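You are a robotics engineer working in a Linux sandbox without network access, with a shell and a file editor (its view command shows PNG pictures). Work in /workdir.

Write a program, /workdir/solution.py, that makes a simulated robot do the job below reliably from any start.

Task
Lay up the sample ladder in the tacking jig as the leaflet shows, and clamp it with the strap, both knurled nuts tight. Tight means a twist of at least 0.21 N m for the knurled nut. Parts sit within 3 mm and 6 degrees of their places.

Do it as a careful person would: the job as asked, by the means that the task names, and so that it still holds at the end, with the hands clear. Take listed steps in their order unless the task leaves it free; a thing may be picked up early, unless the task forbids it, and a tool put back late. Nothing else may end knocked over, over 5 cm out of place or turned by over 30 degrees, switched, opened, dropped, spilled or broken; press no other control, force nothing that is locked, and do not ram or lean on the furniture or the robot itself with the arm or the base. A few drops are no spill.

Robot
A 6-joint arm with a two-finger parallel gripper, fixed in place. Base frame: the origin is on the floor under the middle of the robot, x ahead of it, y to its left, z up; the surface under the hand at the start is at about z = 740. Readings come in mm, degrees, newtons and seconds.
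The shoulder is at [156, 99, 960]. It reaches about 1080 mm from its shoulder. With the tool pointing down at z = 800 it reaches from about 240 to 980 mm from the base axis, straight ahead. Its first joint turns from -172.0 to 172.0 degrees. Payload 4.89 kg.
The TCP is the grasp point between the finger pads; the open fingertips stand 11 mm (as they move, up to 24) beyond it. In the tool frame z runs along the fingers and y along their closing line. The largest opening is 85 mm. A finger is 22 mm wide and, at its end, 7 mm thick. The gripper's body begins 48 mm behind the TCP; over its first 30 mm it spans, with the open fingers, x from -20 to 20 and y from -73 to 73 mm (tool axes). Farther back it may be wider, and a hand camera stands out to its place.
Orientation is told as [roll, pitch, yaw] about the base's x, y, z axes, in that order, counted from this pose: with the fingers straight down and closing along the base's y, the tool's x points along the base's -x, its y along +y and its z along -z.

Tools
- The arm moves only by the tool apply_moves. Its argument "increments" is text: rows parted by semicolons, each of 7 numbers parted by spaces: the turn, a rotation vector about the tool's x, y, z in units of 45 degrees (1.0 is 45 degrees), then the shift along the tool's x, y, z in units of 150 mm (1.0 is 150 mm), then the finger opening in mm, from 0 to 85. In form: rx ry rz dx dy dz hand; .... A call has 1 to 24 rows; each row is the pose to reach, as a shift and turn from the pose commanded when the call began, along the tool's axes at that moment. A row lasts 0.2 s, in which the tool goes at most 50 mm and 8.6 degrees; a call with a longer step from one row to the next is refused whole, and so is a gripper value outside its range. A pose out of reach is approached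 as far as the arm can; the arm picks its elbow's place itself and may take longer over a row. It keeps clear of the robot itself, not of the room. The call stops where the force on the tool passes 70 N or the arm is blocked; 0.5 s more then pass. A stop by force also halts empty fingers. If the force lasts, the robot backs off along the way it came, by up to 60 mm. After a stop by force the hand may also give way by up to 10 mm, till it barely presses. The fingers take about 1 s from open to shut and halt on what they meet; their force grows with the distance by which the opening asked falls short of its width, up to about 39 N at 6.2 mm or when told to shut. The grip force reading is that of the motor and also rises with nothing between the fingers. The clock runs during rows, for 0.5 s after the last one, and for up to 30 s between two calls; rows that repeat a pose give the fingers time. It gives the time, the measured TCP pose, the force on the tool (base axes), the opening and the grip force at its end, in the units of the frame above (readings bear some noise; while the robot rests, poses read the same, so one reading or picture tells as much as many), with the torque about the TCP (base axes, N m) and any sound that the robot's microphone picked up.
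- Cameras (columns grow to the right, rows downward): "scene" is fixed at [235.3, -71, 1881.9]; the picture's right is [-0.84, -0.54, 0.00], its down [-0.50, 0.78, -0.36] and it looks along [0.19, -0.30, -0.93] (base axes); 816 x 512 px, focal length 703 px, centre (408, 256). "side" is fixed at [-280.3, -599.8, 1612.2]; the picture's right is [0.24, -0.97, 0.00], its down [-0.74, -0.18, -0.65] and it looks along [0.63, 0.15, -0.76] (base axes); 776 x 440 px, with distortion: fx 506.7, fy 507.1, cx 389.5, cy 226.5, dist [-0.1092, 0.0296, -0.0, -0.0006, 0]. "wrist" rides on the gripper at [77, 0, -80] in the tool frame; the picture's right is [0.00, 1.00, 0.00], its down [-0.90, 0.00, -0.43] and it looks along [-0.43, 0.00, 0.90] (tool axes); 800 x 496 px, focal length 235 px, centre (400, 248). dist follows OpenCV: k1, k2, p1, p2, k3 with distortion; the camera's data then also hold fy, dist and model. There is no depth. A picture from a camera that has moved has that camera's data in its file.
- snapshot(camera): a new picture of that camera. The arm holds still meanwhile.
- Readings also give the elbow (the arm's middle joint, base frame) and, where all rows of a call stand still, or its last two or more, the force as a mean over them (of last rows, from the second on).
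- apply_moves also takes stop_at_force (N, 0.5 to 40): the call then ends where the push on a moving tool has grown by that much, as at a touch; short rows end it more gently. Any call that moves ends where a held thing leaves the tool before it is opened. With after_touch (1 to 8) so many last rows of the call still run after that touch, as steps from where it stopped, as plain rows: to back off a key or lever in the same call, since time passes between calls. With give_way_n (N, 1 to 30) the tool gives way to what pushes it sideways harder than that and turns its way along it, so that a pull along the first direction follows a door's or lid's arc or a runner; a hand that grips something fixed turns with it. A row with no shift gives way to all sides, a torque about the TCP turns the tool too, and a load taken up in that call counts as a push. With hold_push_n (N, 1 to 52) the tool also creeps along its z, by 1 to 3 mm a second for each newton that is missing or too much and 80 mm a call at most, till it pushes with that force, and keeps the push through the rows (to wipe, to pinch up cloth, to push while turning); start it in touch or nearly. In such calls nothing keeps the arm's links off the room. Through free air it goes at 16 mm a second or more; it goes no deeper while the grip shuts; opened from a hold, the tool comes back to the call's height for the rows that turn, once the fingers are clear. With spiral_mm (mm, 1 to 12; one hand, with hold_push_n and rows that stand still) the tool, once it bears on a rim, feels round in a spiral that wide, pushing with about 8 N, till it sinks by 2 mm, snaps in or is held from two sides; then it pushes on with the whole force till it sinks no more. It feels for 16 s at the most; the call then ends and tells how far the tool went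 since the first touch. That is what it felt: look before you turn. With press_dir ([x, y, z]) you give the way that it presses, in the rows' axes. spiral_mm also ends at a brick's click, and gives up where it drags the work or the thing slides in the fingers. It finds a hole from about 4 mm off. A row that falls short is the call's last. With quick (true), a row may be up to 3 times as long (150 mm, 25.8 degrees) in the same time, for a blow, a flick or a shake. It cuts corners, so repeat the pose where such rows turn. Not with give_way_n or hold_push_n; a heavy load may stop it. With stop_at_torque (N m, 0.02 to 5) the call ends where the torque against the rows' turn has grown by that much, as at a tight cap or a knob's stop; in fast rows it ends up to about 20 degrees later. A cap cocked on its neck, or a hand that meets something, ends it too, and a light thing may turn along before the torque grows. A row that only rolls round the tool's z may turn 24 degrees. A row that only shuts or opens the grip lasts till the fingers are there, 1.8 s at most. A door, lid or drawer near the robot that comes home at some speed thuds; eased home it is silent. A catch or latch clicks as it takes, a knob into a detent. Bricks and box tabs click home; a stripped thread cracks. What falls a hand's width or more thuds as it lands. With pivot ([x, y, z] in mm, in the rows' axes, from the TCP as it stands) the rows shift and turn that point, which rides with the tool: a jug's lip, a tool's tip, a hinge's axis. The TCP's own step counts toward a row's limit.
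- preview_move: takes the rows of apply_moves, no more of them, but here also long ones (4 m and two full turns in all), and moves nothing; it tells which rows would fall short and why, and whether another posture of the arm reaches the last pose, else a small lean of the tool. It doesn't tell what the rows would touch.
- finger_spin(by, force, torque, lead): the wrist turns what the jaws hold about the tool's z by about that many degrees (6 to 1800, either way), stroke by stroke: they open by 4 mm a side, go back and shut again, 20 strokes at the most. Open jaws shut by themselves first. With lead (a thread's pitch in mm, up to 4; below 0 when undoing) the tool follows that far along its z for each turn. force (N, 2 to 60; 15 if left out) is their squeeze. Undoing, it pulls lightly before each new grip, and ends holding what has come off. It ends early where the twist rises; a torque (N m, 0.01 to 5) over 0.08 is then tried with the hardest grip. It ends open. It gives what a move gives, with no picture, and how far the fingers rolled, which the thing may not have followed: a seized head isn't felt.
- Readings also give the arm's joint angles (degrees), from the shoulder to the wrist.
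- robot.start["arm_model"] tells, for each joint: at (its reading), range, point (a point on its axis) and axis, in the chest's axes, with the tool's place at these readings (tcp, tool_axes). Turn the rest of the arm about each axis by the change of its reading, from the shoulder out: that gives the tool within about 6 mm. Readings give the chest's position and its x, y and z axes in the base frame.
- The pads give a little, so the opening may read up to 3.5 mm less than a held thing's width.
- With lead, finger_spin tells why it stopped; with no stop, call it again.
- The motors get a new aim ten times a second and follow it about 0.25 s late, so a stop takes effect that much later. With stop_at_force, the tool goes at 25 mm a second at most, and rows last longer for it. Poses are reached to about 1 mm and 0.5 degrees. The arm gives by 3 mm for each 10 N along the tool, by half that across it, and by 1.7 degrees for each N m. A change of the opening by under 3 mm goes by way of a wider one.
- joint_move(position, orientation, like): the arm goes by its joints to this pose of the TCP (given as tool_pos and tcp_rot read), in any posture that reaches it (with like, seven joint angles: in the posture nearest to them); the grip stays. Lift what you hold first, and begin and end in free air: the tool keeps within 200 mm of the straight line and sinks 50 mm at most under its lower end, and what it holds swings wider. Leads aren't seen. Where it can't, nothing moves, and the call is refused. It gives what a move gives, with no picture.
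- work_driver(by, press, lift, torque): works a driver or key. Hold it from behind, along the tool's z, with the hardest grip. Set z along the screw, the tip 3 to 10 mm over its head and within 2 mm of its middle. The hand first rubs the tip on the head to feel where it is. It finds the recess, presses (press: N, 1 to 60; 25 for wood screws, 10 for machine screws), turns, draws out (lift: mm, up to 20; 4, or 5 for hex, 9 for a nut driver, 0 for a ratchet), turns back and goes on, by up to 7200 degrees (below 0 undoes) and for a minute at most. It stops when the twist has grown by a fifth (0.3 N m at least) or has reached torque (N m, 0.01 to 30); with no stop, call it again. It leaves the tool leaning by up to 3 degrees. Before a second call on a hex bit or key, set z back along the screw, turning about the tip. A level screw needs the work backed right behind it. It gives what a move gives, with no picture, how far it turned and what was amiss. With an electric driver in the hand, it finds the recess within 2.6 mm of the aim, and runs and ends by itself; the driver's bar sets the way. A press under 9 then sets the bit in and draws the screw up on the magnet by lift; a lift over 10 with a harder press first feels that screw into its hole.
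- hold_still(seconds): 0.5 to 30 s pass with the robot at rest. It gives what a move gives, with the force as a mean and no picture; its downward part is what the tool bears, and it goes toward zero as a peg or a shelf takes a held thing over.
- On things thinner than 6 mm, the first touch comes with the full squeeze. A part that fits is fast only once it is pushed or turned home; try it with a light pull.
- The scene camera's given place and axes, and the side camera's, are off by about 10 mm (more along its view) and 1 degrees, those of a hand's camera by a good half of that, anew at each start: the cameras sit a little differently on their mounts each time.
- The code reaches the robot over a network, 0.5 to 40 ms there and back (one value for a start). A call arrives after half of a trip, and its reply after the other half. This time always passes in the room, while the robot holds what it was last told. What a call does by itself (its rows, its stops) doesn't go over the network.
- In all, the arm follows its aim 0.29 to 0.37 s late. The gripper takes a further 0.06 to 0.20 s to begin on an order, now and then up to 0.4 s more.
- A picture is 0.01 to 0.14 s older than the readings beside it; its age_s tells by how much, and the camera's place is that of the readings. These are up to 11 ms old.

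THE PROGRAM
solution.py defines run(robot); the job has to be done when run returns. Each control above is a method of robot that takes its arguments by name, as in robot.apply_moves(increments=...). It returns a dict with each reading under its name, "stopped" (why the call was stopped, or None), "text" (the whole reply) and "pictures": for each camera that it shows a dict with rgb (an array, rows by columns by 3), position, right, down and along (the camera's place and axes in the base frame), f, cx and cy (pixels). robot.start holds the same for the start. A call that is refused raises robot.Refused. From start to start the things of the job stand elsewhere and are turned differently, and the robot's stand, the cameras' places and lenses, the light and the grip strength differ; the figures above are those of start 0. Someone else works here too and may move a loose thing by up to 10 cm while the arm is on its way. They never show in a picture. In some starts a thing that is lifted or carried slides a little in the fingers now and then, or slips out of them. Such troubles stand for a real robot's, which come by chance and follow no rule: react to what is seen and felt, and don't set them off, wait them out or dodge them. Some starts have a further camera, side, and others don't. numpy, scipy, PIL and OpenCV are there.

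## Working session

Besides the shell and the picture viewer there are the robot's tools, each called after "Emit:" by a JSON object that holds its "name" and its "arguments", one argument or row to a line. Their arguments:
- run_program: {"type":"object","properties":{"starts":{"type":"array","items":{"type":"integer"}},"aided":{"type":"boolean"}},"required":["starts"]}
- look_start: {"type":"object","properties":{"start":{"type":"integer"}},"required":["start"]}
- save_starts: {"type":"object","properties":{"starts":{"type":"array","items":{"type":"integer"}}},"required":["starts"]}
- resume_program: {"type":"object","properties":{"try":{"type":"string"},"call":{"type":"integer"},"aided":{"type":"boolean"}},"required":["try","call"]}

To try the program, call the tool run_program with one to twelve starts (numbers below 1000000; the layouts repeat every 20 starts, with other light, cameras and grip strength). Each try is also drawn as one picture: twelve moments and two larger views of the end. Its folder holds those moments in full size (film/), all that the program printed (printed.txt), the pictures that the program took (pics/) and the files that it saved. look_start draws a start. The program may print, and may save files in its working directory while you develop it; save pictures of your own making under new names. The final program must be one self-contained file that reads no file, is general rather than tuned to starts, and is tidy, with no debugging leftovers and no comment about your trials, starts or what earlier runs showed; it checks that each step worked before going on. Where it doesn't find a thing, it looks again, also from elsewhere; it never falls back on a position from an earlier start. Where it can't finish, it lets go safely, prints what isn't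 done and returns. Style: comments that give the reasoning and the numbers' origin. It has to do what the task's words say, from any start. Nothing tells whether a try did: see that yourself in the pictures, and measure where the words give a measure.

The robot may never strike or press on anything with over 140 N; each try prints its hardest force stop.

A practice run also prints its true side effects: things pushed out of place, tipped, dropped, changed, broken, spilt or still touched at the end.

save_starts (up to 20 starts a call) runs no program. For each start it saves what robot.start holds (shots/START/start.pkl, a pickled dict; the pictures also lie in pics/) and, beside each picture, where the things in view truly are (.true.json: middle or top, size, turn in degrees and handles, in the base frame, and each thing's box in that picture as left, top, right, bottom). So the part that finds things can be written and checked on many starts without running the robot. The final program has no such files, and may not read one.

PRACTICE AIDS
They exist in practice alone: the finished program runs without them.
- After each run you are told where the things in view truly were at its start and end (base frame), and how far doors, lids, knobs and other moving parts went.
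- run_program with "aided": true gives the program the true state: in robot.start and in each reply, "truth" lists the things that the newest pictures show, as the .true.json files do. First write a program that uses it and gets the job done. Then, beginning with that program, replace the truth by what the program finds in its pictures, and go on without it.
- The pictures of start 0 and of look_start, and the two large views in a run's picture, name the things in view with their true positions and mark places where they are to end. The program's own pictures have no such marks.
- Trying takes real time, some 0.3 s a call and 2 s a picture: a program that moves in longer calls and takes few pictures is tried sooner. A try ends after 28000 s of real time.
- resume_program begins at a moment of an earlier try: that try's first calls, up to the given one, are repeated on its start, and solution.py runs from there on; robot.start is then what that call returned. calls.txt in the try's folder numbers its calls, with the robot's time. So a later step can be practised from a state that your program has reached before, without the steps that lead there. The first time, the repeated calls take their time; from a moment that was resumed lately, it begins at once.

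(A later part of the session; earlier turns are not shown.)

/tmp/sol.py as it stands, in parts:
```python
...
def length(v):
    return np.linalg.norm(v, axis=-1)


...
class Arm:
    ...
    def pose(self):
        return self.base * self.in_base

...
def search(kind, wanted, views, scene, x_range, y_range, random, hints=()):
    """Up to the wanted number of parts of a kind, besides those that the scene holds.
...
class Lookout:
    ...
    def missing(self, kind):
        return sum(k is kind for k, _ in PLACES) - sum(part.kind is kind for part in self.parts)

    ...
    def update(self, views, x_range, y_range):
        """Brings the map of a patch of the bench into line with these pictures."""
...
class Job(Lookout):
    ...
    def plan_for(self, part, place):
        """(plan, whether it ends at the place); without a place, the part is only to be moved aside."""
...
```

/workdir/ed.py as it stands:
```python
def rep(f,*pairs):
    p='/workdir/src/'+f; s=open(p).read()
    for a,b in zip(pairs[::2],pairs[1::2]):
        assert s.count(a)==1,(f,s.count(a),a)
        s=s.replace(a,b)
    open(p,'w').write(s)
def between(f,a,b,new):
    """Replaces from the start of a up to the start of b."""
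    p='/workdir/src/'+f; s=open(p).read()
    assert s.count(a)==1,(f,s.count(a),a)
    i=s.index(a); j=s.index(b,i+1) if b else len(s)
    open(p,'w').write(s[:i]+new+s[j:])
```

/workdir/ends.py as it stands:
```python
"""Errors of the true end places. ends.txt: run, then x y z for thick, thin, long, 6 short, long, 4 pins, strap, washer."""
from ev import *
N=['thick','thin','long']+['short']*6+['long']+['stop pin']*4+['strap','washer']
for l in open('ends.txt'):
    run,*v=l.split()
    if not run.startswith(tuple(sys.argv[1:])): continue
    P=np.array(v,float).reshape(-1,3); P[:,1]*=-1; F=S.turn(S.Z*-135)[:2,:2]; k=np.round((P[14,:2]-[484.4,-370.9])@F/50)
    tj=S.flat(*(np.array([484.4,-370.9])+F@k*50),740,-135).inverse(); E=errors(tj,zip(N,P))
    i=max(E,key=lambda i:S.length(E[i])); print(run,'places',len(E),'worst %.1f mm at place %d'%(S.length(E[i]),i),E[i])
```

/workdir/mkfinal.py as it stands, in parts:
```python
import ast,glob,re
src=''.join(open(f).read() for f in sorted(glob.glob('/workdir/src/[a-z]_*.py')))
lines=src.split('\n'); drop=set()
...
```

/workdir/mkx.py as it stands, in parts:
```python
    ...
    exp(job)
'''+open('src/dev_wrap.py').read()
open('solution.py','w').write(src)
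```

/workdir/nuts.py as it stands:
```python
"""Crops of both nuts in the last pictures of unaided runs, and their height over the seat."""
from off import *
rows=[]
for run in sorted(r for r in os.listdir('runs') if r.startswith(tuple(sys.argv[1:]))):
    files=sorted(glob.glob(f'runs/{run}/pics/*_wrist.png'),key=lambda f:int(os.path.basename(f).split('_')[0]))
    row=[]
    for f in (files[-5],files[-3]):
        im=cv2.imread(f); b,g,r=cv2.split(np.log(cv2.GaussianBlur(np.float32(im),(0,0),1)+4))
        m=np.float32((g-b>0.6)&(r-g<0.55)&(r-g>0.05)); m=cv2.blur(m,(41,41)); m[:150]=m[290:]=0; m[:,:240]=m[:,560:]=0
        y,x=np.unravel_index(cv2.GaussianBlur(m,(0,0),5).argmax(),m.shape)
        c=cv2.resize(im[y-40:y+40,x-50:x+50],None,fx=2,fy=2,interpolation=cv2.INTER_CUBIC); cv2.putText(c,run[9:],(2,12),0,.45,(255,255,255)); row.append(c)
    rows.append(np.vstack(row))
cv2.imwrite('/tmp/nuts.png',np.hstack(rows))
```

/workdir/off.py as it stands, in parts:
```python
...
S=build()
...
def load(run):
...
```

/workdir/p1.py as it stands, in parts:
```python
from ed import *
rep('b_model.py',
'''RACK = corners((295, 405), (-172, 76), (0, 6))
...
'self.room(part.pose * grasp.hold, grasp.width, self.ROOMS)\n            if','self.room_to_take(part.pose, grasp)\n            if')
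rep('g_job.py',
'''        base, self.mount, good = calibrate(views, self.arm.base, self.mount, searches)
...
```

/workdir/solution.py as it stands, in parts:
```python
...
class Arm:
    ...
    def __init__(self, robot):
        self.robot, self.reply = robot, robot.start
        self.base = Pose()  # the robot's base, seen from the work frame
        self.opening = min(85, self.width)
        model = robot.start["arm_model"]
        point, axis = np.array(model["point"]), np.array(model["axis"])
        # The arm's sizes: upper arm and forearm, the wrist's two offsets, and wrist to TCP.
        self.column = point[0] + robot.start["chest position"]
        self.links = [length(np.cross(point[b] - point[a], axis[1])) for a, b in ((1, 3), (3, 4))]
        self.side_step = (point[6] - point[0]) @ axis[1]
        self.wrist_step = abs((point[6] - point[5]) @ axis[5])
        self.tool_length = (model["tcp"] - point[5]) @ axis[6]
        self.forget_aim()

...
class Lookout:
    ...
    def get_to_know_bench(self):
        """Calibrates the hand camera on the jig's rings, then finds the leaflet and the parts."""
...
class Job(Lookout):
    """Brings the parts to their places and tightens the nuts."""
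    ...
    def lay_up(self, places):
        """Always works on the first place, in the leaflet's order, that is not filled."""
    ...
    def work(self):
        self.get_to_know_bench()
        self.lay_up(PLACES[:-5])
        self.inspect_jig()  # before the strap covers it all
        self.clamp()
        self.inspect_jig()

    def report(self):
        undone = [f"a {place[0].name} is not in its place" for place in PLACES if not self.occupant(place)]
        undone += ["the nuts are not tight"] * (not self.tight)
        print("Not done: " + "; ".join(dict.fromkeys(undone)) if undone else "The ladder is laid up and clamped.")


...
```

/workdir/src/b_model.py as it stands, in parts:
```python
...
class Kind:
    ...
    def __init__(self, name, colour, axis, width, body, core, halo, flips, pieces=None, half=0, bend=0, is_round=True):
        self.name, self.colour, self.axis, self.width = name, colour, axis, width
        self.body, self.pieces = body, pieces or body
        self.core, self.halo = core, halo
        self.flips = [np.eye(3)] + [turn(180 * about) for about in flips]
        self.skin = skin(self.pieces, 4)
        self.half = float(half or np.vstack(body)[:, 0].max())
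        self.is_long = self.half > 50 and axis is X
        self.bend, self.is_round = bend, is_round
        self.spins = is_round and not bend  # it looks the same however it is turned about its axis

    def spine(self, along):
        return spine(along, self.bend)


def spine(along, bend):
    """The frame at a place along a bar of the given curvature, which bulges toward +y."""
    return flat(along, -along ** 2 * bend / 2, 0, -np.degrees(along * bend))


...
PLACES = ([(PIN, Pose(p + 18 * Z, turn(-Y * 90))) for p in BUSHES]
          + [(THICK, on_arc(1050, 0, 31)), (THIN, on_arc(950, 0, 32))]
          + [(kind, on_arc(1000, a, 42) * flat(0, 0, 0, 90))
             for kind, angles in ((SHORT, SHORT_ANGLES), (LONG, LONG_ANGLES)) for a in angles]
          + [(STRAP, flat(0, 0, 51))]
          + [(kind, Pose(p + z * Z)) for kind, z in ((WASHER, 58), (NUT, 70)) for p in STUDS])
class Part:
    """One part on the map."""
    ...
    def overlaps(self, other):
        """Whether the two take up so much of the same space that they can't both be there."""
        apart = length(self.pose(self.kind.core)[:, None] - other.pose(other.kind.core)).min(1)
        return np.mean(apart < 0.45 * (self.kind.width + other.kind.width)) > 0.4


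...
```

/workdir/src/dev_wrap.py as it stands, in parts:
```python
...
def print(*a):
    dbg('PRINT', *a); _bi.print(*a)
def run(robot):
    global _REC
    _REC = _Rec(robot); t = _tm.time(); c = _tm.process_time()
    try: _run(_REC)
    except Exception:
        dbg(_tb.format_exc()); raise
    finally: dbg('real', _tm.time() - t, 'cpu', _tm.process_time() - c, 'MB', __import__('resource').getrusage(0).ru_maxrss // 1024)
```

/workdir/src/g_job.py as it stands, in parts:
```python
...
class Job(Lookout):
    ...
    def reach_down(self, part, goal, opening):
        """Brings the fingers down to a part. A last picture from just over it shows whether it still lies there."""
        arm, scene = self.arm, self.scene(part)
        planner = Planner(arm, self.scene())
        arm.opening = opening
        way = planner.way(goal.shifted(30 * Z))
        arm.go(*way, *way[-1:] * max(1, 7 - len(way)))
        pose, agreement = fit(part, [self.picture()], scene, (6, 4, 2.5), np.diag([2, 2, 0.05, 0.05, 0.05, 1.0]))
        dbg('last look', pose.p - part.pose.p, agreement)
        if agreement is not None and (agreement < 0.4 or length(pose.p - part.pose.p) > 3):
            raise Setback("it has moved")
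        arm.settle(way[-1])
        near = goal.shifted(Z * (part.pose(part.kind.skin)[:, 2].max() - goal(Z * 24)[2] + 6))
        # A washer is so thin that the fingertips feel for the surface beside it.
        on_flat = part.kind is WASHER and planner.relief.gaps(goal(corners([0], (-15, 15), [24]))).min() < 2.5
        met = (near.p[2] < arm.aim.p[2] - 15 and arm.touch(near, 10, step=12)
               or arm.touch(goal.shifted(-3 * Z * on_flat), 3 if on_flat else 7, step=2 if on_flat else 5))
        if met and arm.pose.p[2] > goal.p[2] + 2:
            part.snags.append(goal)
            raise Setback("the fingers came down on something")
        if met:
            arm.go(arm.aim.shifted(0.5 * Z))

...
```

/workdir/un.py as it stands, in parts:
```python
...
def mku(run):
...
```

View /tmp/a.png

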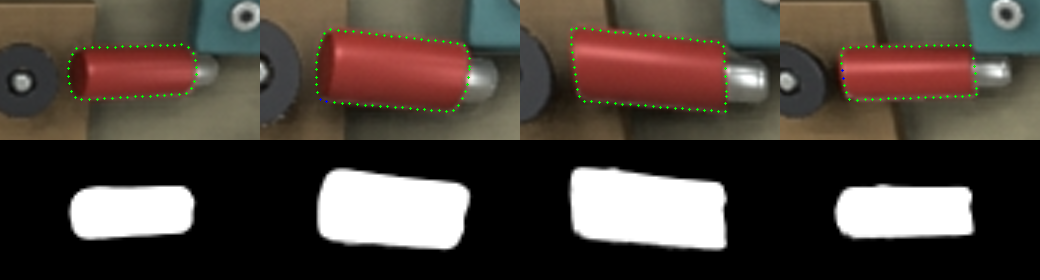

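```bash
cd /workdir && cat > t44.py <<'EOF'
from un import *
j,V=mku('025_start7006'); d=S.dbg; S.dbg=lambda *a:None
j.update(j.first,S.BENCH_X,S.BENCH_Y)
j.parts=[p for p in j.parts if p.kind is not S.PIN]+[S.Part(k,P) for k,P in S.PLACES[:3]]
vs=[V[n] for n in V if n>160][:5]
j.update(vs,(60,420),(-60,300)); print('parts',len(j.parts),'missing pins',j.missing(S.PIN)); S.dbg=d
if not j.missing(S.PIN): j.plan_for(j.parts[-1],S.PLACES[3][1])
EOF
echo before; python3 t44.py; python3 - <<'EOF'
from ed import *
rep('b_model.py',
'''        apart = length(self.pose(self.kind.core)[:, None] - other.pose(other.kind.core)).min(1)
        return np.mean(apart < 0.45 * (self.kind.width + other.kind.width)) > 0.4
''','''        a, b = self.kind, other.kind
        apart = length(self.pose(a.middle_line)[:, None] - other.pose(b.middle_line)).min(1)
        # The limit is the distance at which they would touch, less the error of measuring them.
        limit = 0.9 * a.width if a is b else (a.thickness + b.thickness) / 2 - 2.5
        return np.mean(apart < limit) > 0.4
''',
'''        self.spins = is_round and not bend  # it looks the same however it is turned about its axis
''','''        self.spins = is_round and not bend  # it looks the same however it is turned about its axis
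        self.middle_line = np.array([self.spine(s).p for s in np.linspace(-1, 1, 41) * (self.half - 3) * axis[0]])
        self.thickness = np.ptp(self.skin, axis=0).min()
''')
EOF
echo after; python3 t44.py; cat t13.py | head -40
```

```text
before
parts 18 missing pins 1
after
parts 19 missing pins 0
    plan stop pin [243.8 115.2  12.9] True 10.69 ((55, 3, 180, 0), 6.5, 4.5) 34 28 [197.1  45.3  41.5] [(177, 39), (90, 35)]
from off import *
import time,sys
rnd=np.random.default_rng(0)
ground=S.Relief(S.WOOD+S.FITTINGS+[S.PLATE]+S.WALL)
half=sys.argv.pop() if sys.argv[-1] in "01" else None
if half: RUNS=RUNS[int(half)::2]
verbose=len(sys.argv)>1
if verbose: S.dbg=lambda *a:print(*[round(float(x),2) if isinstance(x,(float,np.floating)) else x for x in a])
for r in sys.argv[1:] or RUNS:
    views,T,arm=load(r); tint=S.bench_tint(views[:7])
    for v in views: v.bench_tint=tint
    views=views[1:]
    t=time.time(); lf=S.find_leaflet(views,S.Scene(ground,[],[]),rnd); parts=[]; out=''
    for kind,n,key in((S.PIN,4,'pin'),(S.STRAP,1,'strap'),(S.THICK,1,'thick'),(S.THIN,1,'thin'),(S.LONG,2,'long'),(S.SHORT,6,'short'),(S.NUT,2,'nut'),(S.WASHER,2,'washer')):
        f=S.search(kind,n,views,S.Scene(ground,lf.pieces,parts),S.BENCH_X,S.BENCH_Y,rnd); parts=parts+f
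        c=(kind.skin.min(0)+kind.skin.max(0))/2
        E=[min([S.length(p.pose(c)-x[1]) for p in f]+[99]) for x in T if key in x[0]]
        out+=' %s %d%s %.1f'%(key,len(f),'!!' if len(f)<n else '',max(E+[0]))
        if key=='nut': out+=str([(round(p.pose.p[2],1).item(),round(p.pose.R[2,2],1).item()) for p in f])
    print(r,out,round(time.time()-t,1))
    pickle.dump([(p.kind.name,p.pose.p,p.pose.R) for p in parts+[lf]],open(f'runs/{r}/parts.pkl','wb'))
```

```bash
cd /workdir && python3 - <<'EOF'
from ed import *
rep('b_model.py','''        self.middle_line = np.array([self.spine(s).p for s in np.linspace(-1, 1, 41) * (self.half - 3) * axis[0]])
''','''        reach = self.half - 3 if axis is X else 0
        self.middle_line = np.array([self.spine(along).p for along in np.linspace(-reach, reach, 41)])
''')
EOF
(python3 t13.py 0 > /tmp/r0.txt 2>&1 & python3 t13.py 1 > /tmp/r1.txt 2>&1; wait); cat /tmp/r0.txt /tmp/r1.txt | sed 's/\[.*\]//' | cut -c1-150
sed -i 's/^    row=\[\]$/    row=[]\n    if "Not done" in open(f"runs\/{run}\/printed.txt").read(): continue/' nuts.py; python3 nuts.py 025; python3 mkfinal.py && python3 -c "import solution"
```

```text
005_start23  pin 4 0.9 strap 1 0.6 thick 1 0.4 thin 1 0.5 long 2 0.9 short 6 1.2 nut 2 0.0 washer 2 0.7 25.7
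006_start1  pin 4 0.7 strap 1 0.1 thick 1 0.6 thin 1 0.4 long 2 1.0 short 6 1.3 nut 2 0.0 washer 2 0.8 24.5
006_start3  pin 4 0.9 strap 1 0.5 thick 1 0.6 thin 1 0.7 long 2 0.6 short 6 0.9 nut 2 0.0 washer 2 0.7 25.9
006_start7  pin 4 0.6 strap 1 0.9 thick 1 0.6 thin 1 0.2 long 2 0.7 short 6 0.9 nut 2 0.0 washer 2 0.7 24.5
006_start9  pin 4 0.9 strap 1 0.2 thick 1 0.5 thin 1 0.9 long 2 1.1 short 6 1.1 nut 2 0.0 washer 2 1.0 25.9
006_start16  pin 4 0.8 strap 1 0.1 thick 1 0.4 thin 1 0.9 long 2 0.6 short 6 0.6 nut 2 0.0 washer 2 0.9 26.4
006_start18  pin 4 1.2 strap 1 0.5 thick 1 0.6 thin 1 0.7 long 2 1.2 short 6 0.8 nut 2 0.0 washer 2 1.0 23.1
005_start26  pin 4 1.4 strap 1 0.6 thick 1 0.8 thin 1 0.7 long 2 1.4 short 6 1.1 nut 2 0.0 washer 2 0.6 27.4
006_start2  pin 4 0.9 strap 1 0.4 thick 1 0.4 thin 1 0.9 long 2 1.1 short 6 1.0 nut 2 0.0 washer 2 1.0 22.3
006_start5  pin 4 1.3 strap 1 1.0 thick 1 0.7 thin 1 0.1 long 2 1.1 short 6 0.8 nut 2 0.0 washer 2 0.8 23.9
006_start8  pin 4 0.8 strap 1 0.3 thick 1 0.3 thin 1 1.1 long 2 1.3 short 6 1.0 nut 2 0.0 washer 2 0.8 22.8
006_start12  pin 4 1.1 strap 1 0.7 thick 1 0.3 thin 1 0.5 long 2 0.5 short 6 1.4 nut 2 0.0 washer 2 1.3 24.3
006_start17  pin 4 0.9 strap 1 0.2 thick 1 0.5 thin 1 0.9 long 2 0.9 short 6 1.1 nut 2 0.0 washer 2 0.3 23.8
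006_start19  pin 4 1.0 strap 1 1.1 thick 1 0.6 thin 1 1.4 long 2 0.7 short 6 0.5 nut 2 0.0 washer 2 1.1 26.2
1914 lines; long: [] blank3 0
used once: ['__call__', '__mul__', 'super', 'tuple']
```

View /tmp/nuts.png

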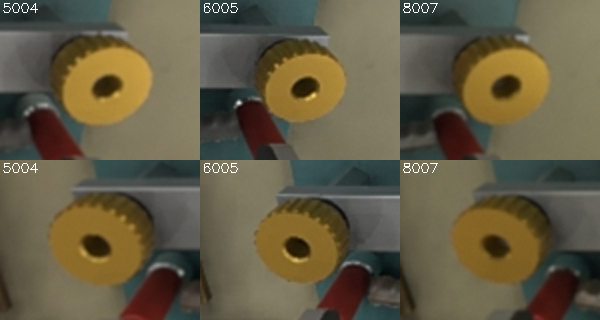

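Emit:
{"name": "run_program", "arguments": {
  "starts": [7006,9008,10009,11010]
}}

```text
start 7006: the program ran to its end; ended at 1358 s after 704 calls; force stops 0; side effects: none; picture: runs/026_start7006/film.png
truly, at the start (base frame, mm): thick curved bar middle [758.0, -83.0, 765.0], turned -45.0 degrees; thin curved bar middle [656.0, -121.0, 746.0], turned 132.0 degrees; long end bar middle [172.0, -479.0, 764.0], turned -135.0 degrees; short cross bar middle [126.0, -437.0, 764.0], turned -135.0 degrees; short cross bar middle [153.0, -455.0, 764.0], turned -135.0 degrees; short cross bar middle [194.0, -501.0, 764.0], turned -135.0 degrees; short cross bar middle [214.0, -525.0, 764.0], turned -135.0 degrees; short cross bar middle [255.0, -571.0, 764.0], turned -135.0 degrees; short cross bar middle [282.0, -588.0, 764.0], turned -135.0 degrees; long end bar middle [236.0, -546.0, 764.0], turned -135.0 degrees; stop pin middle [589.0, -438.0, 763.0], turned 116.0 degrees; stop pin middle [256.0, -321.0, 763.0], turned -57.0 degrees; stop pin middle [416.0, -601.0, 771.0], turned 86.0 degrees; stop pin middle [455.0, -712.0, 748.0], turned -61.0 degrees; hold-down strap middle [798.0, -43.0, 763.0], turned -45.0 degrees; clamp washer middle [370.0, -579.0, 759.0], turned -135.0 degrees
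truly, at the end (base frame, mm): thick curved bar middle [525.0, -340.0, 771.0], turned -135.0 degrees; thin curved bar middle [453.0, -270.0, 772.0], turned -135.0 degrees; long end bar middle [379.0, -409.0, 782.0], turned -54.0 degrees; short cross bar middle [414.0, -382.0, 782.0], turned -51.0 degrees; short cross bar middle [447.0, -356.0, 782.0], turned -49.0 degrees; short cross bar middle [479.0, -326.0, 782.0], turned -46.0 degrees; short cross bar middle [539.0, -263.0, 782.0], turned 139.0 degrees; short cross bar middle [509.0, -295.0, 782.0], turned 136.0 degrees; short cross bar middle [568.0, -229.0, 782.0], turned 141.0 degrees; long end bar middle [594.0, -194.0, 782.0], turned -36.0 degrees; stop pin middle [574.0, -136.0, 776.0], turned 124.0 degrees; stop pin middle [656.0, -193.0, 776.0], turned -56.0 degrees; stop pin middle [320.0, -390.0, 776.0], turned 85.0 degrees; stop pin middle [377.0, -472.0, 776.0], turned 43.0 degrees; hold-down strap middle [485.0, -300.0, 790.0], turned -135.0 degrees; clamp washer middle [622.0, -163.0, 797.0], turned -135.0 degrees
The ladder is laid up and clamped.

start 9008: the program ran to its end; ended at 1354 s after 669 calls; force stops 0; side effects: none; picture: runs/026_start9008/film.png
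truly, at the start (base frame, mm): thick curved bar middle [794.0, -189.0, 765.0], turned -45.0 degrees; thin curved bar middle [594.0, -228.0, 754.0], turned -4.0 degrees; long end bar middle [207.0, -585.0, 764.0], turned -135.0 degrees; short cross bar middle [161.0, -543.0, 764.0], turned -135.0 degrees; short cross bar middle [181.0, -567.0, 764.0], turned -135.0 degrees; short cross bar middle [229.0, -607.0, 764.0], turned -135.0 degrees; short cross bar middle [249.0, -631.0, 764.0], turned -135.0 degrees; short cross bar middle [291.0, -677.0, 764.0], turned -135.0 degrees; short cross bar middle [317.0, -694.0, 764.0], turned -135.0 degrees; long end bar middle [271.0, -653.0, 764.0], turned -135.0 degrees; stop pin middle [516.0, -627.0, 763.0], turned 38.0 degrees; stop pin middle [392.0, -878.0, 763.0], turned -57.0 degrees; stop pin middle [424.0, -907.0, 763.0], turned 31.0 degrees; stop pin middle [313.0, -897.0, 763.0], turned -87.0 degrees; hold-down strap middle [834.0, -149.0, 763.0], turned -45.0 degrees; clamp washer middle [405.0, -685.0, 759.0], turned -135.0 degrees
truly, at the end (base frame, mm): thick curved bar middle [560.0, -446.0, 771.0], turned -135.0 degrees; thin curved bar middle [488.0, -376.0, 772.0], turned -135.0 degrees; long end bar middle [415.0, -516.0, 782.0], turned 126.0 degrees; short cross bar middle [448.0, -489.0, 782.0], turned -51.0 degrees; short cross bar middle [482.0, -460.0, 782.0], turned 131.0 degrees; short cross bar middle [514.0, -431.0, 782.0], turned 134.0 degrees; short cross bar middle [575.0, -369.0, 782.0], turned 139.0 degrees; short cross bar middle [546.0, -401.0, 782.0], turned -44.0 degrees; short cross bar middle [603.0, -335.0, 782.0], turned -39.0 degrees; long end bar middle [629.0, -300.0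, 782.0], turned -36.0 degrees; stop pin middle [609.0, -242.0, 776.0], turned 37.0 degrees; stop pin middle [691.0, -299.0, 776.0], turned -56.0 degrees; stop pin middle [412.0, -578.0, 776.0], turned 31.0 degrees; stop pin middle [355.0, -496.0, 776.0], turned -87.0 degrees; hold-down strap middle [520.0, -406.0, 790.0], turned -135.0 degrees; clamp washer middle [657.0, -269.0, 797.0], turned -135.0 degrees
The ladder is laid up and clamped.

start 10009: the program ran to its end; ended at 1461 s after 729 calls; force stops 0; side effects: none; picture: runs/026_start10009/film.png
truly, at the start (base frame, mm): thick curved bar middle [829.0, -83.0, 765.0], turned -45.0 degrees; thin curved bar middle [739.0, -170.0, 758.0], turned 138.0 degrees; long end bar middle [243.0, -479.0, 764.0], turned -135.0 degrees; short cross bar middle [197.0, -437.0, 764.0], turned -135.0 degrees; short cross bar middle [216.0, -461.0, 764.0], turned -135.0 degrees; short cross bar middle [264.0, -501.0, 764.0], turned -135.0 degrees; short cross bar middle [284.0, -525.0, 764.0], turned -135.0 degrees; short cross bar middle [326.0, -571.0, 764.0], turned -135.0 degrees; short cross bar middle [352.0, -588.0, 764.0], turned -135.0 degrees; long end bar middle [306.0, -547.0, 764.0], turned -135.0 degrees; stop pin middle [295.0, -778.0, 763.0], turned -172.0 degrees; stop pin middle [322.0, -326.0, 763.0], turned -18.0 degrees; stop pin middle [402.0, -784.0, 763.0], turned -149.0 degrees; stop pin middle [218.0, -687.0, 763.0], turned 127.0 degrees; hold-down strap middle [869.0, -43.0, 763.0], turned -45.0 degrees; clamp washer middle [441.0, -579.0, 759.0], turned -135.0 degrees
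truly, at the end (base frame, mm): thick curved bar middle [594.0, -340.0, 771.0], turned -135.0 degrees; thin curved bar middle [525.0, -270.0, 772.0], turned -135.0 degrees; long end bar middle [449.0, -409.0, 782.0], turned -54.0 degrees; short cross bar middle [483.0, -383.0, 782.0], turned 129.0 degrees; short cross bar middle [517.0, -355.0, 782.0], turned 131.0 degrees; short cross bar middle [549.0, -326.0, 782.0], turned -46.0 degrees; short cross bar middle [609.0, -263.0, 782.0], turned 139.0 degrees; short cross bar middle [580.0, -295.0, 782.0], turned -44.0 degrees; short cross bar middle [637.0, -229.0, 782.0], turned -39.0 degrees; long end bar middle [664.0, -194.0, 782.0], turned -36.0 degrees; stop pin middle [447.0, -472.0, 776.0], turned -172.0 degrees; stop pin middle [644.0, -136.0, 776.0], turned 83.0 degrees; stop pin middle [727.0, -193.0, 776.0], turned -149.0 degrees; stop pin middle [391.0, -389.0, 776.0], turned 127.0 degrees; hold-down strap middle [555.0, -301.0, 791.0], turned 45.0 degrees; clamp washer middle [693.0, -163.0, 798.0], turned -151.0 degrees
Setback with a stop pin: stopped in row 14: the held thing left the tool; the commanded pose is now the measured one
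Setback with a stop pin: stopped in row 15: the held thing left the tool; the commanded pose is now the measured one
Setback with a short cross bar: stopped in row 12: the held thing left the tool; the commanded pose is now the measured one
The ladder is laid up and clamped.

start 11010: the program ran to its end; ended at 1421 s after 715 calls; force stops 0; side effects: none; picture: runs/026_start11010/film.png
truly, at the start (base frame, mm): thick curved bar middle [987.0, -29.0, 747.0], turned -48.0 degrees; thin curved bar middle [829.0, -154.0, 764.0], turned -45.0 degrees; long end bar middle [278.0, -514.0, 764.0], turned -135.0 degrees; short cross bar middle [232.0, -472.0, 764.0], turned -135.0 degrees; short cross bar middle [252.0, -496.0, 764.0], turned -135.0 degrees; short cross bar middle [300.0, -536.0, 764.0], turned -135.0 degrees; short cross bar middle [320.0, -560.0, 764.0], turned -135.0 degrees; short cross bar middle [362.0, -606.0, 764.0], turned -135.0 degrees; short cross bar middle [388.0, -624.0, 764.0], turned -135.0 degrees; long end bar middle [342.0, -582.0, 764.0], turned -135.0 degrees; stop pin middle [542.0, -585.0, 763.0], turned -156.0 degrees; stop pin middle [469.0, -807.0, 763.0], turned 67.0 degrees; stop pin middle [585.0, -679.0, 763.0], turned 101.0 degrees; stop pin middle [637.0, -718.0, 763.0], turned -70.0 degrees; hold-down strap middle [904.0, -78.0, 763.0], turned -45.0 degrees; clamp washer middle [476.0, -614.0, 759.0], turned -135.0 degrees
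truly, at the end (base frame, mm): thick curved bar middle [631.0, -375.0, 771.0], turned -135.0 degrees; thin curved bar middle [560.0, -305.0, 772.0], turned -135.0 degrees; long end bar middle [484.0, -444.0, 782.0], turned -53.0 degrees; short cross bar middle [520.0, -419.0, 782.0], turned 129.0 degrees; short cross bar middle [553.0, -389.0, 782.0], turned 131.0 degrees; short cross bar middle [584.0, -361.0, 782.0], turned 134.0 degrees; short cross bar middle [646.0, -298.0, 782.0], turned 139.0 degrees; short cross bar middle [616.0, -330.0, 782.0], turned 136.0 degrees; short cross bar middle [672.0, -264.0, 782.0], turned 141.0 degrees; long end bar middle [699.0, -230.0, 782.0], turned 144.0 degrees; stop pin middle [680.0, -171.0, 776.0], turned -155.0 degrees; stop pin middle [483.0, -507.0, 776.0], turned 67.0 degrees; stop pin middle [762.0, -228.0, 776.0], turned 101.0 degrees; stop pin middle [426.0, -425.0, 776.0], turned -69.0 degrees; hold-down strap middle [590.0, -336.0, 790.0], turned 45.0 degrees; clamp washer middle [453.0, -474.0, 797.0], turned -135.0 degrees
Setback with a thick curved bar: stopped in row 8: the held thing left the tool; the commanded pose is now the measured one
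The ladder is laid up and clamped.
```

Emit:
{"name": "save_starts", "arguments": {
  "starts": [7006]
}}

```text
shots/7006: start.pkl, pics/000_scene.true.json, pics/000_wrist.true.json, pics/000_side.true.json
```

```bash
cd /workdir && cp solution.py bak/final_026.py && cat >> ends.txt <<'EOF'
026_7006 525 340 771 453 270 772 379 409 782 414 382 782 447 356 782 479 326 782 539 263 782 509 295 782 568 229 782 594 194 782 574 136 776 656 193 776 320 390 776 377 472 776 485 300 790 622 163 797
026_9008 560 446 771 488 376 772 415 516 782 448 489 782 482 460 782 514 431 782 575 369 782 546 401 782 603 335 782 629 300 782 609 242 776 691 299 776 412 578 776 355 496 776 520 406 790 657 269 797
026_10009 594 340 771 525 270 772 449 409 782 483 383 782 517 355 782 549 326 782 609 263 782 580 295 782 637 229 782 664 194 782 447 472 776 644 136 776 727 193 776 391 389 776 555 301 791 693 163 798
026_11010 631 375 771 560 305 772 484 444 782 520 419 782 553 389 782 584 361 782 646 298 782 616 330 782 672 264 782 699 230 782 680 171 776 483 507 776 762 228 776 426 425 776 590 336 790 453 474 797
EOF
python3 ends.py 026; python3 nuts.py 026
cat > mkr.py <<'EOF'
"""Dev solution.py for resuming an unaided try: python3 mkr.py START N_PLACES (0: the whole job)."""
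import sys,glob,json,pickle
model=json.loads(json.dumps(pickle.load(open(f'shots/{sys.argv[1]}/start.pkl','rb'))['arm_model'],default=lambda a:a.tolist())); n=int(sys.argv[2])
src=''.join(open(f).read() for f in sorted(glob.glob('src/[a-z]_*.py')))+f'''
def run(robot):
    robot.start = dict(robot.start, arm_model={model})
    job = Job(robot)
    if {n}: job.get_to_know_bench(); job.lay_up(PLACES[:{n}])
    else: job.work()
    job.report()
'''+open('src/dev_wrap.py').read()
open('solution.py','w').write(src)
EOF
python3 mkr.py 7006 4
```

```text
026_7006 places 16 worst 1.4 mm at place 4 [-0.6  1.3  0. ]
026_9008 places 16 worst 1.3 mm at place 15 [ 0.9 -0.  -1. ]
026_10009 places 16 worst 1.2 mm at place 7 [-0.1 -1.1  0. ]
026_11010 places 16 worst 1.3 mm at place 4 [-0.8  1.   0. ]
```

View /tmp/nuts.png

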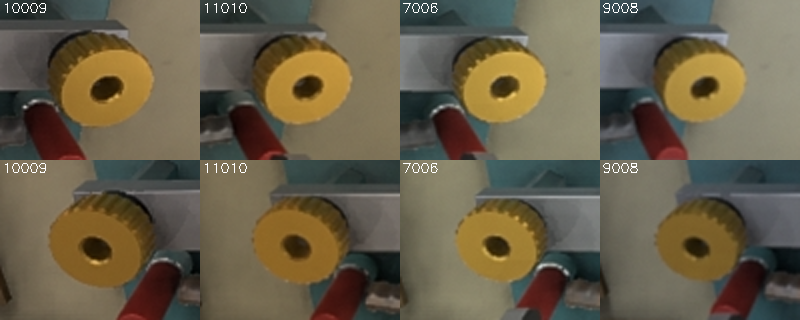

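Emit:
{"name": "resume_program", "arguments": {
  "try": "025_start7006",
  "call": 164
}}

```text
start 7006: the program ran to its end; ended at 438 s after 99 calls; force stops 0; side effects: none; picture: runs/028_start7006/film.png
truly, at the start (base frame, mm): thick curved bar middle [758.0, -83.0, 765.0], turned -45.0 degrees; thin curved bar middle [656.0, -121.0, 746.0], turned 132.0 degrees; long end bar middle [172.0, -479.0, 764.0], turned -135.0 degrees; short cross bar middle [126.0, -437.0, 764.0], turned -135.0 degrees; short cross bar middle [153.0, -455.0, 764.0], turned -135.0 degrees; short cross bar middle [194.0, -501.0, 764.0], turned -135.0 degrees; short cross bar middle [214.0, -525.0, 764.0], turned -135.0 degrees; short cross bar middle [255.0, -571.0, 764.0], turned -135.0 degrees; short cross bar middle [282.0, -588.0, 764.0], turned -135.0 degrees; long end bar middle [236.0, -546.0, 764.0], turned -135.0 degrees; stop pin middle [589.0, -438.0, 763.0], turned 116.0 degrees; stop pin middle [256.0, -321.0, 763.0], turned -57.0 degrees; stop pin middle [416.0, -601.0, 771.0], turned 86.0 degrees; stop pin middle [455.0, -712.0, 748.0], turned -61.0 degrees; hold-down strap middle [798.0, -43.0, 763.0], turned -45.0 degrees; clamp washer middle [370.0, -579.0, 759.0], turned -135.0 degrees
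truly, at the end (base frame, mm): thick curved bar middle [758.0, -83.0, 765.0], turned -45.0 degrees; thin curved bar middle [656.0, -121.0, 746.0], turned 132.0 degrees; long end bar middle [172.0, -479.0, 764.0], turned -135.0 degrees; short cross bar middle [126.0, -437.0, 764.0], turned -135.0 degrees; short cross bar middle [153.0, -455.0, 764.0], turned -135.0 degrees; short cross bar middle [194.0, -501.0, 764.0], turned -135.0 degrees; short cross bar middle [214.0, -525.0, 764.0], turned -135.0 degrees; short cross bar middle [255.0, -571.0, 764.0], turned -135.0 degrees; short cross bar middle [282.0, -588.0, 764.0], turned -135.0 degrees; long end bar middle [236.0, -546.0, 764.0], turned -135.0 degrees; stop pin middle [574.0, -136.0, 776.0], turned 116.0 degrees; stop pin middle [656.0, -193.0, 776.0], turned -56.0 degrees; stop pin middle [320.0, -389.0, 776.0], turned 85.0 degrees; stop pin middle [377.0, -472.0, 776.0], turned -55.0 degrees; hold-down strap middle [798.0, -43.0, 763.0], turned -45.0 degrees; clamp washer middle [370.0, -579.0, 759.0], turned -135.0 degrees
Setback with a stop pin: it has moved
Not done: a thick curved bar is not in its place; a thin curved bar is not in its place; a short cross bar is not in its place; a long end bar is not in its place; a strap is not in its place; a washer is not in its place; a knurled nut is not in its place; the nuts are not tight
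```

```bash
cd /workdir && grep -E '====|confirm|plan|last look|PRINT|gone|gripped|lowered' runs/028_start7006/log.txt | cut -c1-190; python3 mkfinal.py && cmp solution.py bak/final_026.py
```

```text
57 ==== place 3 stop pin attempt 1 t 345.9
57 plan stop pin [243.9 115.3  12.8] True 9.99 ((55, -5, 180, 0), 0, 4.5) 28 28 [197.1  45.3  41.5] [(178, 38), (90, 35)]
61 confirm stop pin [243.9 115.3  12.8] [243.6 115.4  12.7] [-0.  -0.7  0.2] 0.98
61 plan stop pin [243.6 115.4  12.7] True 9.92 ((55, -5, 180, 0), 0, 4.5) 28 28 [197.1  45.3  41.5] [(178, 38), (90, 35)]
63 last look [ 3.2 -0.5 -0. ] 0.93
63 PRINT Setback with a stop pin: it has moved
75 ==== place 3 stop pin attempt 2 t 398.6
75 plan stop pin [243.6 115.4  12.7] True 9.92 ((55, -5, 180, 0), 0, 4.5) 28 28 [197.1  45.3  41.5] [(178, 38), (90, 35)]
79 confirm stop pin [243.6 115.4  12.7] [243.5 115.4  12.6] [ 0.   0.2 -0.2] 0.99
79 plan stop pin [243.5 115.4  12.6] True 9.94 ((55, -5, 180, 0), 0, 4.5) 28 28 [197.1  45.3  41.5] [(178, 38), (90, 35)]
81 last look [ 2.8 -0.6 -0. ] 0.9
85 gripped 15.6 [-1.1  0.7  0.4] [-0.1 -0.2  0.1]
92 lowered [ 0.4 -0.1 -0.1] [0.2, 0.5, -0.1] [0.04, -0.03, 0.0] 15.6
99 confirm stop pin [197.1  45.3  41.5] [197.3  45.6  40.3] [ 0.  0. 90.] 1.0
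99 PRINT Not done: a thick curved bar is not in its place; a thin curved bar is not in its place; a short cross bar is not in its place; a long end bar is not in its place; a strap is not in
1914 lines; long: [] blank3 0
used once: ['__call__', '__mul__', 'super', 'tuple']
```

```bash
cd /workdir && python3 - <<'EOF'
import glob,re,numpy as np
A=[]
for f in sorted(glob.glob('runs/0[12]*/log.txt')):
    if f[5:8]<'017': continue
    for l in open(f):
        if ' plan ' in l: last=l
        m=re.search(r'last look \[([^\]]*)\] (\S+)',l)
        if m:
            d=np.linalg.norm(np.array(m[1].split(),float)); A.append(d)
            if d>2: print(f[5:-8],l.strip(),'|',last.split('[')[0][8:],last[last.rindex('[('):].strip())
print(len(A),np.percentile(A,[50,90,97]))
EOF
```

```text
017_start10 160 last look [-0.9 -3.1 -0. ] 0.6 |  thick curved bar  [(87, 10), (0, 10)]
017_start10 182 last look [-1.1 -2.6 -0. ] 0.64 |  thick curved bar  [(87, 10), (0, 10)]
017_start7 160 last look [-0.9 -2.2 -0. ] 0.61 |  thick curved bar  [(89, 10), (-180, 10)]
017_start7 201 last look [-0.9 -1.8 -0. ] 0.77 |  thin curved bar  [(90, 0), (0, 0)]
019_start15 189 last look [-0.7 -1.9 -0. ] 0.64 |  thin curved bar  [(83, 0), (-180, 0)]
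019_start16 166 last look [ 0.1 -2.2 -0. ] 0.72 |  thick curved bar  [(90, 0), (0, 0)]
019_start16 196 last look [-0.4 -2.2 -0. ] 0.58 |  thin curved bar  [(76, 5), (86, 46)]
020_start34 160 last look [-0.1 -2.1 -0. ] 0.7 |  thick curved bar  [(90, 0), (0, 0)]
020_start34 190 last look [ 0.4 -2.  -0. ] 0.75 |  thin curved bar  [(90, 0), (0, 0)]
020_start4 161 last look [-0.1 -2.4 -0. ] 0.73 |  thick curved bar  [(90, 0), (0, 0)]
021_start43 161 last look [ 0.1 -2.7 -0. ] 0.63 |  thick curved bar  [(90, 0), (0, 0)]
021_start48 158 last look [ 0.2 -2.  -0. ] 0.72 |  thick curved bar  [(90, 0), (0, 0)]
022_start67 221 last look [-0.8 -1.9 -0. ] 0.78 |  thin curved bar  [(90, 0), (0, 0)]
022_start70 188 last look [-1.2 -1.8 -0. ] 0.65 |  thick curved bar  [(87, 10), (0, 10)]
028_start7006 63 last look [ 3.2 -0.5 -0. ] 0.93 | stop pin  [(178, 38), (90, 35)]
028_start7006 81 last look [ 2.8 -0.6 -0. ] 0.9 | stop pin  [(178, 38), (90, 35)]
523 [0.4        1.00498756 1.9800858 ]
```

```bash
cd /workdir && python3 - <<'EOF'
from ed import *
rep('g_job.py','''        if agreement is not None and (agreement < 0.4 or length(pose.p - part.pose.p) > 3):
''','''        moved = agreement is not None and (agreement < 0.4 or length(pose.p - part.pose.p) > 3)
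        # One oblique picture can mislead, so it is overruled once wider looks have twice found the part unmoved.
        if moved and part.failures < 2:
''')
EOF
python3 mkfinal.py && python3 -c "import solution" && cp solution.py bak/final_029.py && md5sum solution.py
```

```text
1916 lines; long: [] blank3 0
used once: ['__call__', '__mul__', 'super', 'tuple']
e5a4d31d955ad42bb1cb3e3ef3e2580e  solution.py
```

Emit:
{"name": "run_program", "arguments": {
  "starts": [12011,13012,14013,15014]
}}

```text
start 12011: the program ran to its end; ended at 1482 s after 748 calls; force stops 0; side effects: none; picture: runs/029_start12011/film.png
truly, at the start (base frame, mm): thick curved bar middle [900.0, -83.0, 765.0], turned -45.0 degrees; thin curved bar middle [864.0, -118.0, 764.0], turned -45.0 degrees; long end bar middle [314.0, -479.0, 764.0], turned -136.0 degrees; short cross bar middle [267.0, -437.0, 764.0], turned -135.0 degrees; short cross bar middle [287.0, -461.0, 764.0], turned -135.0 degrees; short cross bar middle [335.0, -500.0, 764.0], turned -135.0 degrees; short cross bar middle [340.0, -541.0, 764.0], turned -135.0 degrees; short cross bar middle [396.0, -570.0, 764.0], turned -135.0 degrees; short cross bar middle [423.0, -588.0, 764.0], turned -135.0 degrees; long end bar middle [377.0, -546.0, 764.0], turned -135.0 degrees; stop pin middle [513.0, -812.0, 763.0], turned 57.0 degrees; stop pin middle [596.0, -538.0, 763.0], turned -49.0 degrees; stop pin middle [634.0, -737.0, 763.0], turned 39.0 degrees; stop pin middle [651.0, -535.0, 763.0], turned -122.0 degrees; hold-down strap middle [940.0, -43.0, 763.0], turned -45.0 degrees; clamp washer middle [511.0, -579.0, 759.0], turned -135.0 degrees
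truly, at the end (base frame, mm): thick curved bar middle [664.0, -341.0, 771.0], turned -135.0 degrees; thin curved bar middle [595.0, -269.0, 772.0], turned -135.0 degrees; long end bar middle [735.0, -195.0, 782.0], turned 144.0 degrees; short cross bar middle [554.0, -384.0, 782.0], turned 129.0 degrees; short cross bar middle [588.0, -356.0, 782.0], turned 131.0 degrees; short cross bar middle [651.0, -295.0, 782.0], turned -44.0 degrees; short cross bar middle [620.0, -326.0, 782.0], turned -46.0 degrees; short cross bar middle [680.0, -262.0, 782.0], turned 139.0 degrees; short cross bar middle [709.0, -229.0, 782.0], turned 142.0 degrees; long end bar middle [520.0, -410.0, 782.0], turned -54.0 degrees; stop pin middle [518.0, -472.0, 776.0], turned 57.0 degrees; stop pin middle [797.0, -193.0, 776.0], turned -50.0 degrees; stop pin middle [462.0, -389.0, 776.0], turned 36.0 degrees; stop pin middle [715.0, -136.0, 776.0], turned -121.0 degrees; hold-down strap middle [627.0, -300.0, 791.0], turned -135.0 degrees; clamp washer middle [764.0, -162.0, 798.0], turned -119.0 degrees
Setback with a long end bar: stopped in row 11: the held thing left the tool; the commanded pose is now the measured one
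Setback with a long end bar: it has moved
Setback with a long end bar: it has moved
Setback with a long end bar: it has moved
Setback with a knurled nut: it has moved
The ladder is laid up and clamped.

start 13012: the program ran to its end; ended at 1300 s after 666 calls; force stops 0; side effects: none; picture: runs/029_start13012/film.png
truly, at the start (base frame, mm): thick curved bar middle [829.0, -224.0, 765.0], turned -45.0 degrees; thin curved bar middle [794.0, -260.0, 764.0], turned -45.0 degrees; long end bar middle [243.0, -620.0, 764.0], turned -135.0 degrees; short cross bar middle [197.0, -578.0, 764.0], turned -135.0 degrees; short cross bar middle [218.0, -601.0, 764.0], turned -134.0 degrees; short cross bar middle [264.0, -642.0, 764.0], turned -135.0 degrees; short cross bar middle [284.0, -666.0, 764.0], turned -135.0 degrees; short cross bar middle [326.0, -712.0, 764.0], turned -135.0 degrees; short cross bar middle [352.0, -730.0, 764.0], turned -135.0 degrees; long end bar middle [306.0, -688.0, 764.0], turned -135.0 degrees; stop pin middle [327.0, -423.0, 763.0], turned -20.0 degrees; stop pin middle [541.0, -751.0, 763.0], turned 110.0 degrees; stop pin middle [537.0, -671.0, 763.0], turned -133.0 degrees; stop pin middle [434.0, -654.0, 763.0], turned 133.0 degrees; hold-down strap middle [869.0, -185.0, 763.0], turned -45.0 degrees; clamp washer middle [441.0, -721.0, 759.0], turned -135.0 degrees
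truly, at the end (base frame, mm): thick curved bar middle [595.0, -481.0, 771.0], turned -135.0 degrees; thin curved bar middle [525.0, -411.0, 772.0], turned -135.0 degrees; long end bar middle [449.0, -552.0, 782.0], turned -54.0 degrees; short cross bar middle [483.0, -524.0, 782.0], turned 129.0 degrees; short cross bar middle [517.0, -497.0, 782.0], turned -49.0 degrees; short cross bar middle [550.0, -467.0, 782.0], turned 134.0 degrees; short cross bar middle [609.0, -405.0, 782.0], turned 139.0 degrees; short cross bar middle [580.0, -436.0, 782.0], turned 136.0 degrees; short cross bar middle [637.0, -371.0, 782.0], turned 141.0 degrees; long end bar middle [664.0, -336.0, 782.0], turned 144.0 degrees; stop pin middle [644.0, -277.0, 776.0], turned -20.0 degrees; stop pin middle [447.0, -614.0, 776.0], turned 109.0 degrees; stop pin middle [726.0, -335.0, 776.0], turned -133.0 degrees; stop pin middle [391.0, -531.0, 776.0], turned 133.0 degrees; hold-down strap middle [556.0, -442.0, 790.0], turned -135.0 degrees; clamp washer middle [693.0, -304.0, 797.0], turned -135.0 degrees
The ladder is laid up and clamped.

start 14013: the program ran to its end; ended at 4 s after 4 calls; force stops 0; side effects: none; picture: runs/029_start14013/film.png
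truly, at the start (base frame, mm): thick curved bar middle [698.0, -125.0, 759.0], turned 135.0 degrees; thin curved bar middle [794.0, -119.0, 764.0], turned -45.0 degrees; long end bar middle [243.0, -479.0, 764.0], turned -135.0 degrees; short cross bar middle [197.0, -437.0, 764.0], turned -135.0 degrees; short cross bar middle [216.0, -461.0, 764.0], turned -135.0 degrees; short cross bar middle [264.0, -501.0, 764.0], turned -135.0 degrees; short cross bar middle [284.0, -525.0, 764.0], turned -135.0 degrees; short cross bar middle [326.0, -571.0, 764.0], turned -135.0 degrees; short cross bar middle [352.0, -588.0, 764.0], turned -135.0 degrees; long end bar middle [306.0, -547.0, 764.0], turned -135.0 degrees; stop pin middle [619.0, -730.0, 763.0], turned 121.0 degrees; stop pin middle [91.0, -520.0, 763.0], turned 132.0 degrees; stop pin middle [506.0, -750.0, 763.0], turned 63.0 degrees; stop pin middle [210.0, -685.0, 763.0], turned 81.0 degrees; hold-down strap middle [869.0, -43.0, 763.0], turned -45.0 degrees; clamp washer middle [441.0, -579.0, 759.0], turned -135.0 degrees
truly, at the end (base frame, mm): thick curved bar middle [698.0, -125.0, 759.0], turned 135.0 degrees; thin curved bar middle [794.0, -119.0, 764.0], turned -45.0 degrees; long end bar middle [243.0, -479.0, 764.0], turned -135.0 degrees; short cross bar middle [197.0, -437.0, 764.0], turned -135.0 degrees; short cross bar middle [216.0, -461.0, 764.0], turned -135.0 degrees; short cross bar middle [264.0, -501.0, 764.0], turned -135.0 degrees; short cross bar middle [284.0, -525.0, 764.0], turned -135.0 degrees; short cross bar middle [326.0, -571.0, 764.0], turned -135.0 degrees; short cross bar middle [352.0, -588.0, 764.0], turned -135.0 degrees; long end bar middle [306.0, -547.0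, 764.0], turned -135.0 degrees; stop pin middle [619.0, -730.0, 763.0], turned 121.0 degrees; stop pin middle [91.0, -520.0, 763.0], turned 132.0 degrees; stop pin middle [506.0, -750.0, 763.0], turned 63.0 degrees; stop pin middle [210.0, -685.0, 763.0], turned 81.0 degrees; hold-down strap middle [869.0, -43.0, 763.0], turned -45.0 degrees; clamp washer middle [441.0, -579.0, 759.0], turned -135.0 degrees
Stopped: fell short
Not done: a stop pin is not in its place; a thick curved bar is not in its place; a thin curved bar is not in its place; a short cross bar is not in its place; a long end bar is not in its place; a strap is not in its place; a washer is not in its place; a knurled nut is not in its place; the nuts are not tight

start 15014: the program ran to its end; ended at 1396 s after 705 calls; force stops 0; side effects: none; picture: runs/029_start15014/film.png
truly, at the start (base frame, mm): thick curved bar middle [865.0, -118.0, 765.0], turned -45.0 degrees; thin curved bar middle [829.0, -154.0, 764.0], turned -45.0 degrees; long end bar middle [278.0, -514.0, 764.0], turned -135.0 degrees; short cross bar middle [232.0, -472.0, 764.0], turned -135.0 degrees; short cross bar middle [238.0, -508.0, 764.0], turned -135.0 degrees; short cross bar middle [300.0, -536.0, 764.0], turned -135.0 degrees; short cross bar middle [320.0, -560.0, 764.0], turned -135.0 degrees; short cross bar middle [361.0, -606.0, 764.0], turned -135.0 degrees; short cross bar middle [387.0, -624.0, 764.0], turned -135.0 degrees; long end bar middle [342.0, -582.0, 764.0], turned -135.0 degrees; stop pin middle [347.0, -342.0, 763.0], turned -3.0 degrees; stop pin middle [560.0, -855.0, 763.0], turned 140.0 degrees; stop pin middle [574.0, -702.0, 763.0], turned 136.0 degrees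; stop pin middle [152.0, -613.0, 763.0], turned 24.0 degrees; hold-down strap middle [904.0, -78.0, 763.0], turned -45.0 degrees; clamp washer middle [476.0, -614.0, 759.0], turned -135.0 degrees
truly, at the end (base frame, mm): thick curved bar middle [630.0, -375.0, 771.0], turned -135.0 degrees; thin curved bar middle [558.0, -306.0, 772.0], turned -135.0 degrees; long end bar middle [484.0, -445.0, 782.0], turned 126.0 degrees; short cross bar middle [552.0, -390.0, 782.0], turned -49.0 degrees; short cross bar middle [519.0, -418.0, 782.0], turned 129.0 degrees; short cross bar middle [586.0, -361.0, 782.0], turned -46.0 degrees; short cross bar middle [645.0, -298.0, 782.0], turned 139.0 degrees; short cross bar middle [616.0, -331.0, 782.0], turned 136.0 degrees; short cross bar middle [673.0, -265.0, 782.0], turned -39.0 degrees; long end bar middle [700.0, -230.0, 782.0], turned 144.0 degrees; stop pin middle [680.0, -172.0, 776.0], turned -9.0 degrees; stop pin middle [483.0, -507.0, 776.0], turned -145.0 degrees; stop pin middle [762.0, -228.0, 776.0], turned 136.0 degrees; stop pin middle [426.0, -425.0, 776.0], turned 24.0 degrees; hold-down strap middle [591.0, -335.0, 790.0], turned -135.0 degrees; clamp washer middle [728.0, -198.0, 797.0], turned -134.0 degrees
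Setback with a stop pin: stopped in row 15: the held thing left the tool; the commanded pose is now the measured one
Setback with a knurled nut: it has moved
The ladder is laid up and clamped.
```

Emit:
{"name": "save_starts", "arguments": {
  "starts": [14013]
}}

```text
shots/14013: start.pkl, pics/000_scene.true.json, pics/000_wrist.true.json, pics/000_side.true.json
```

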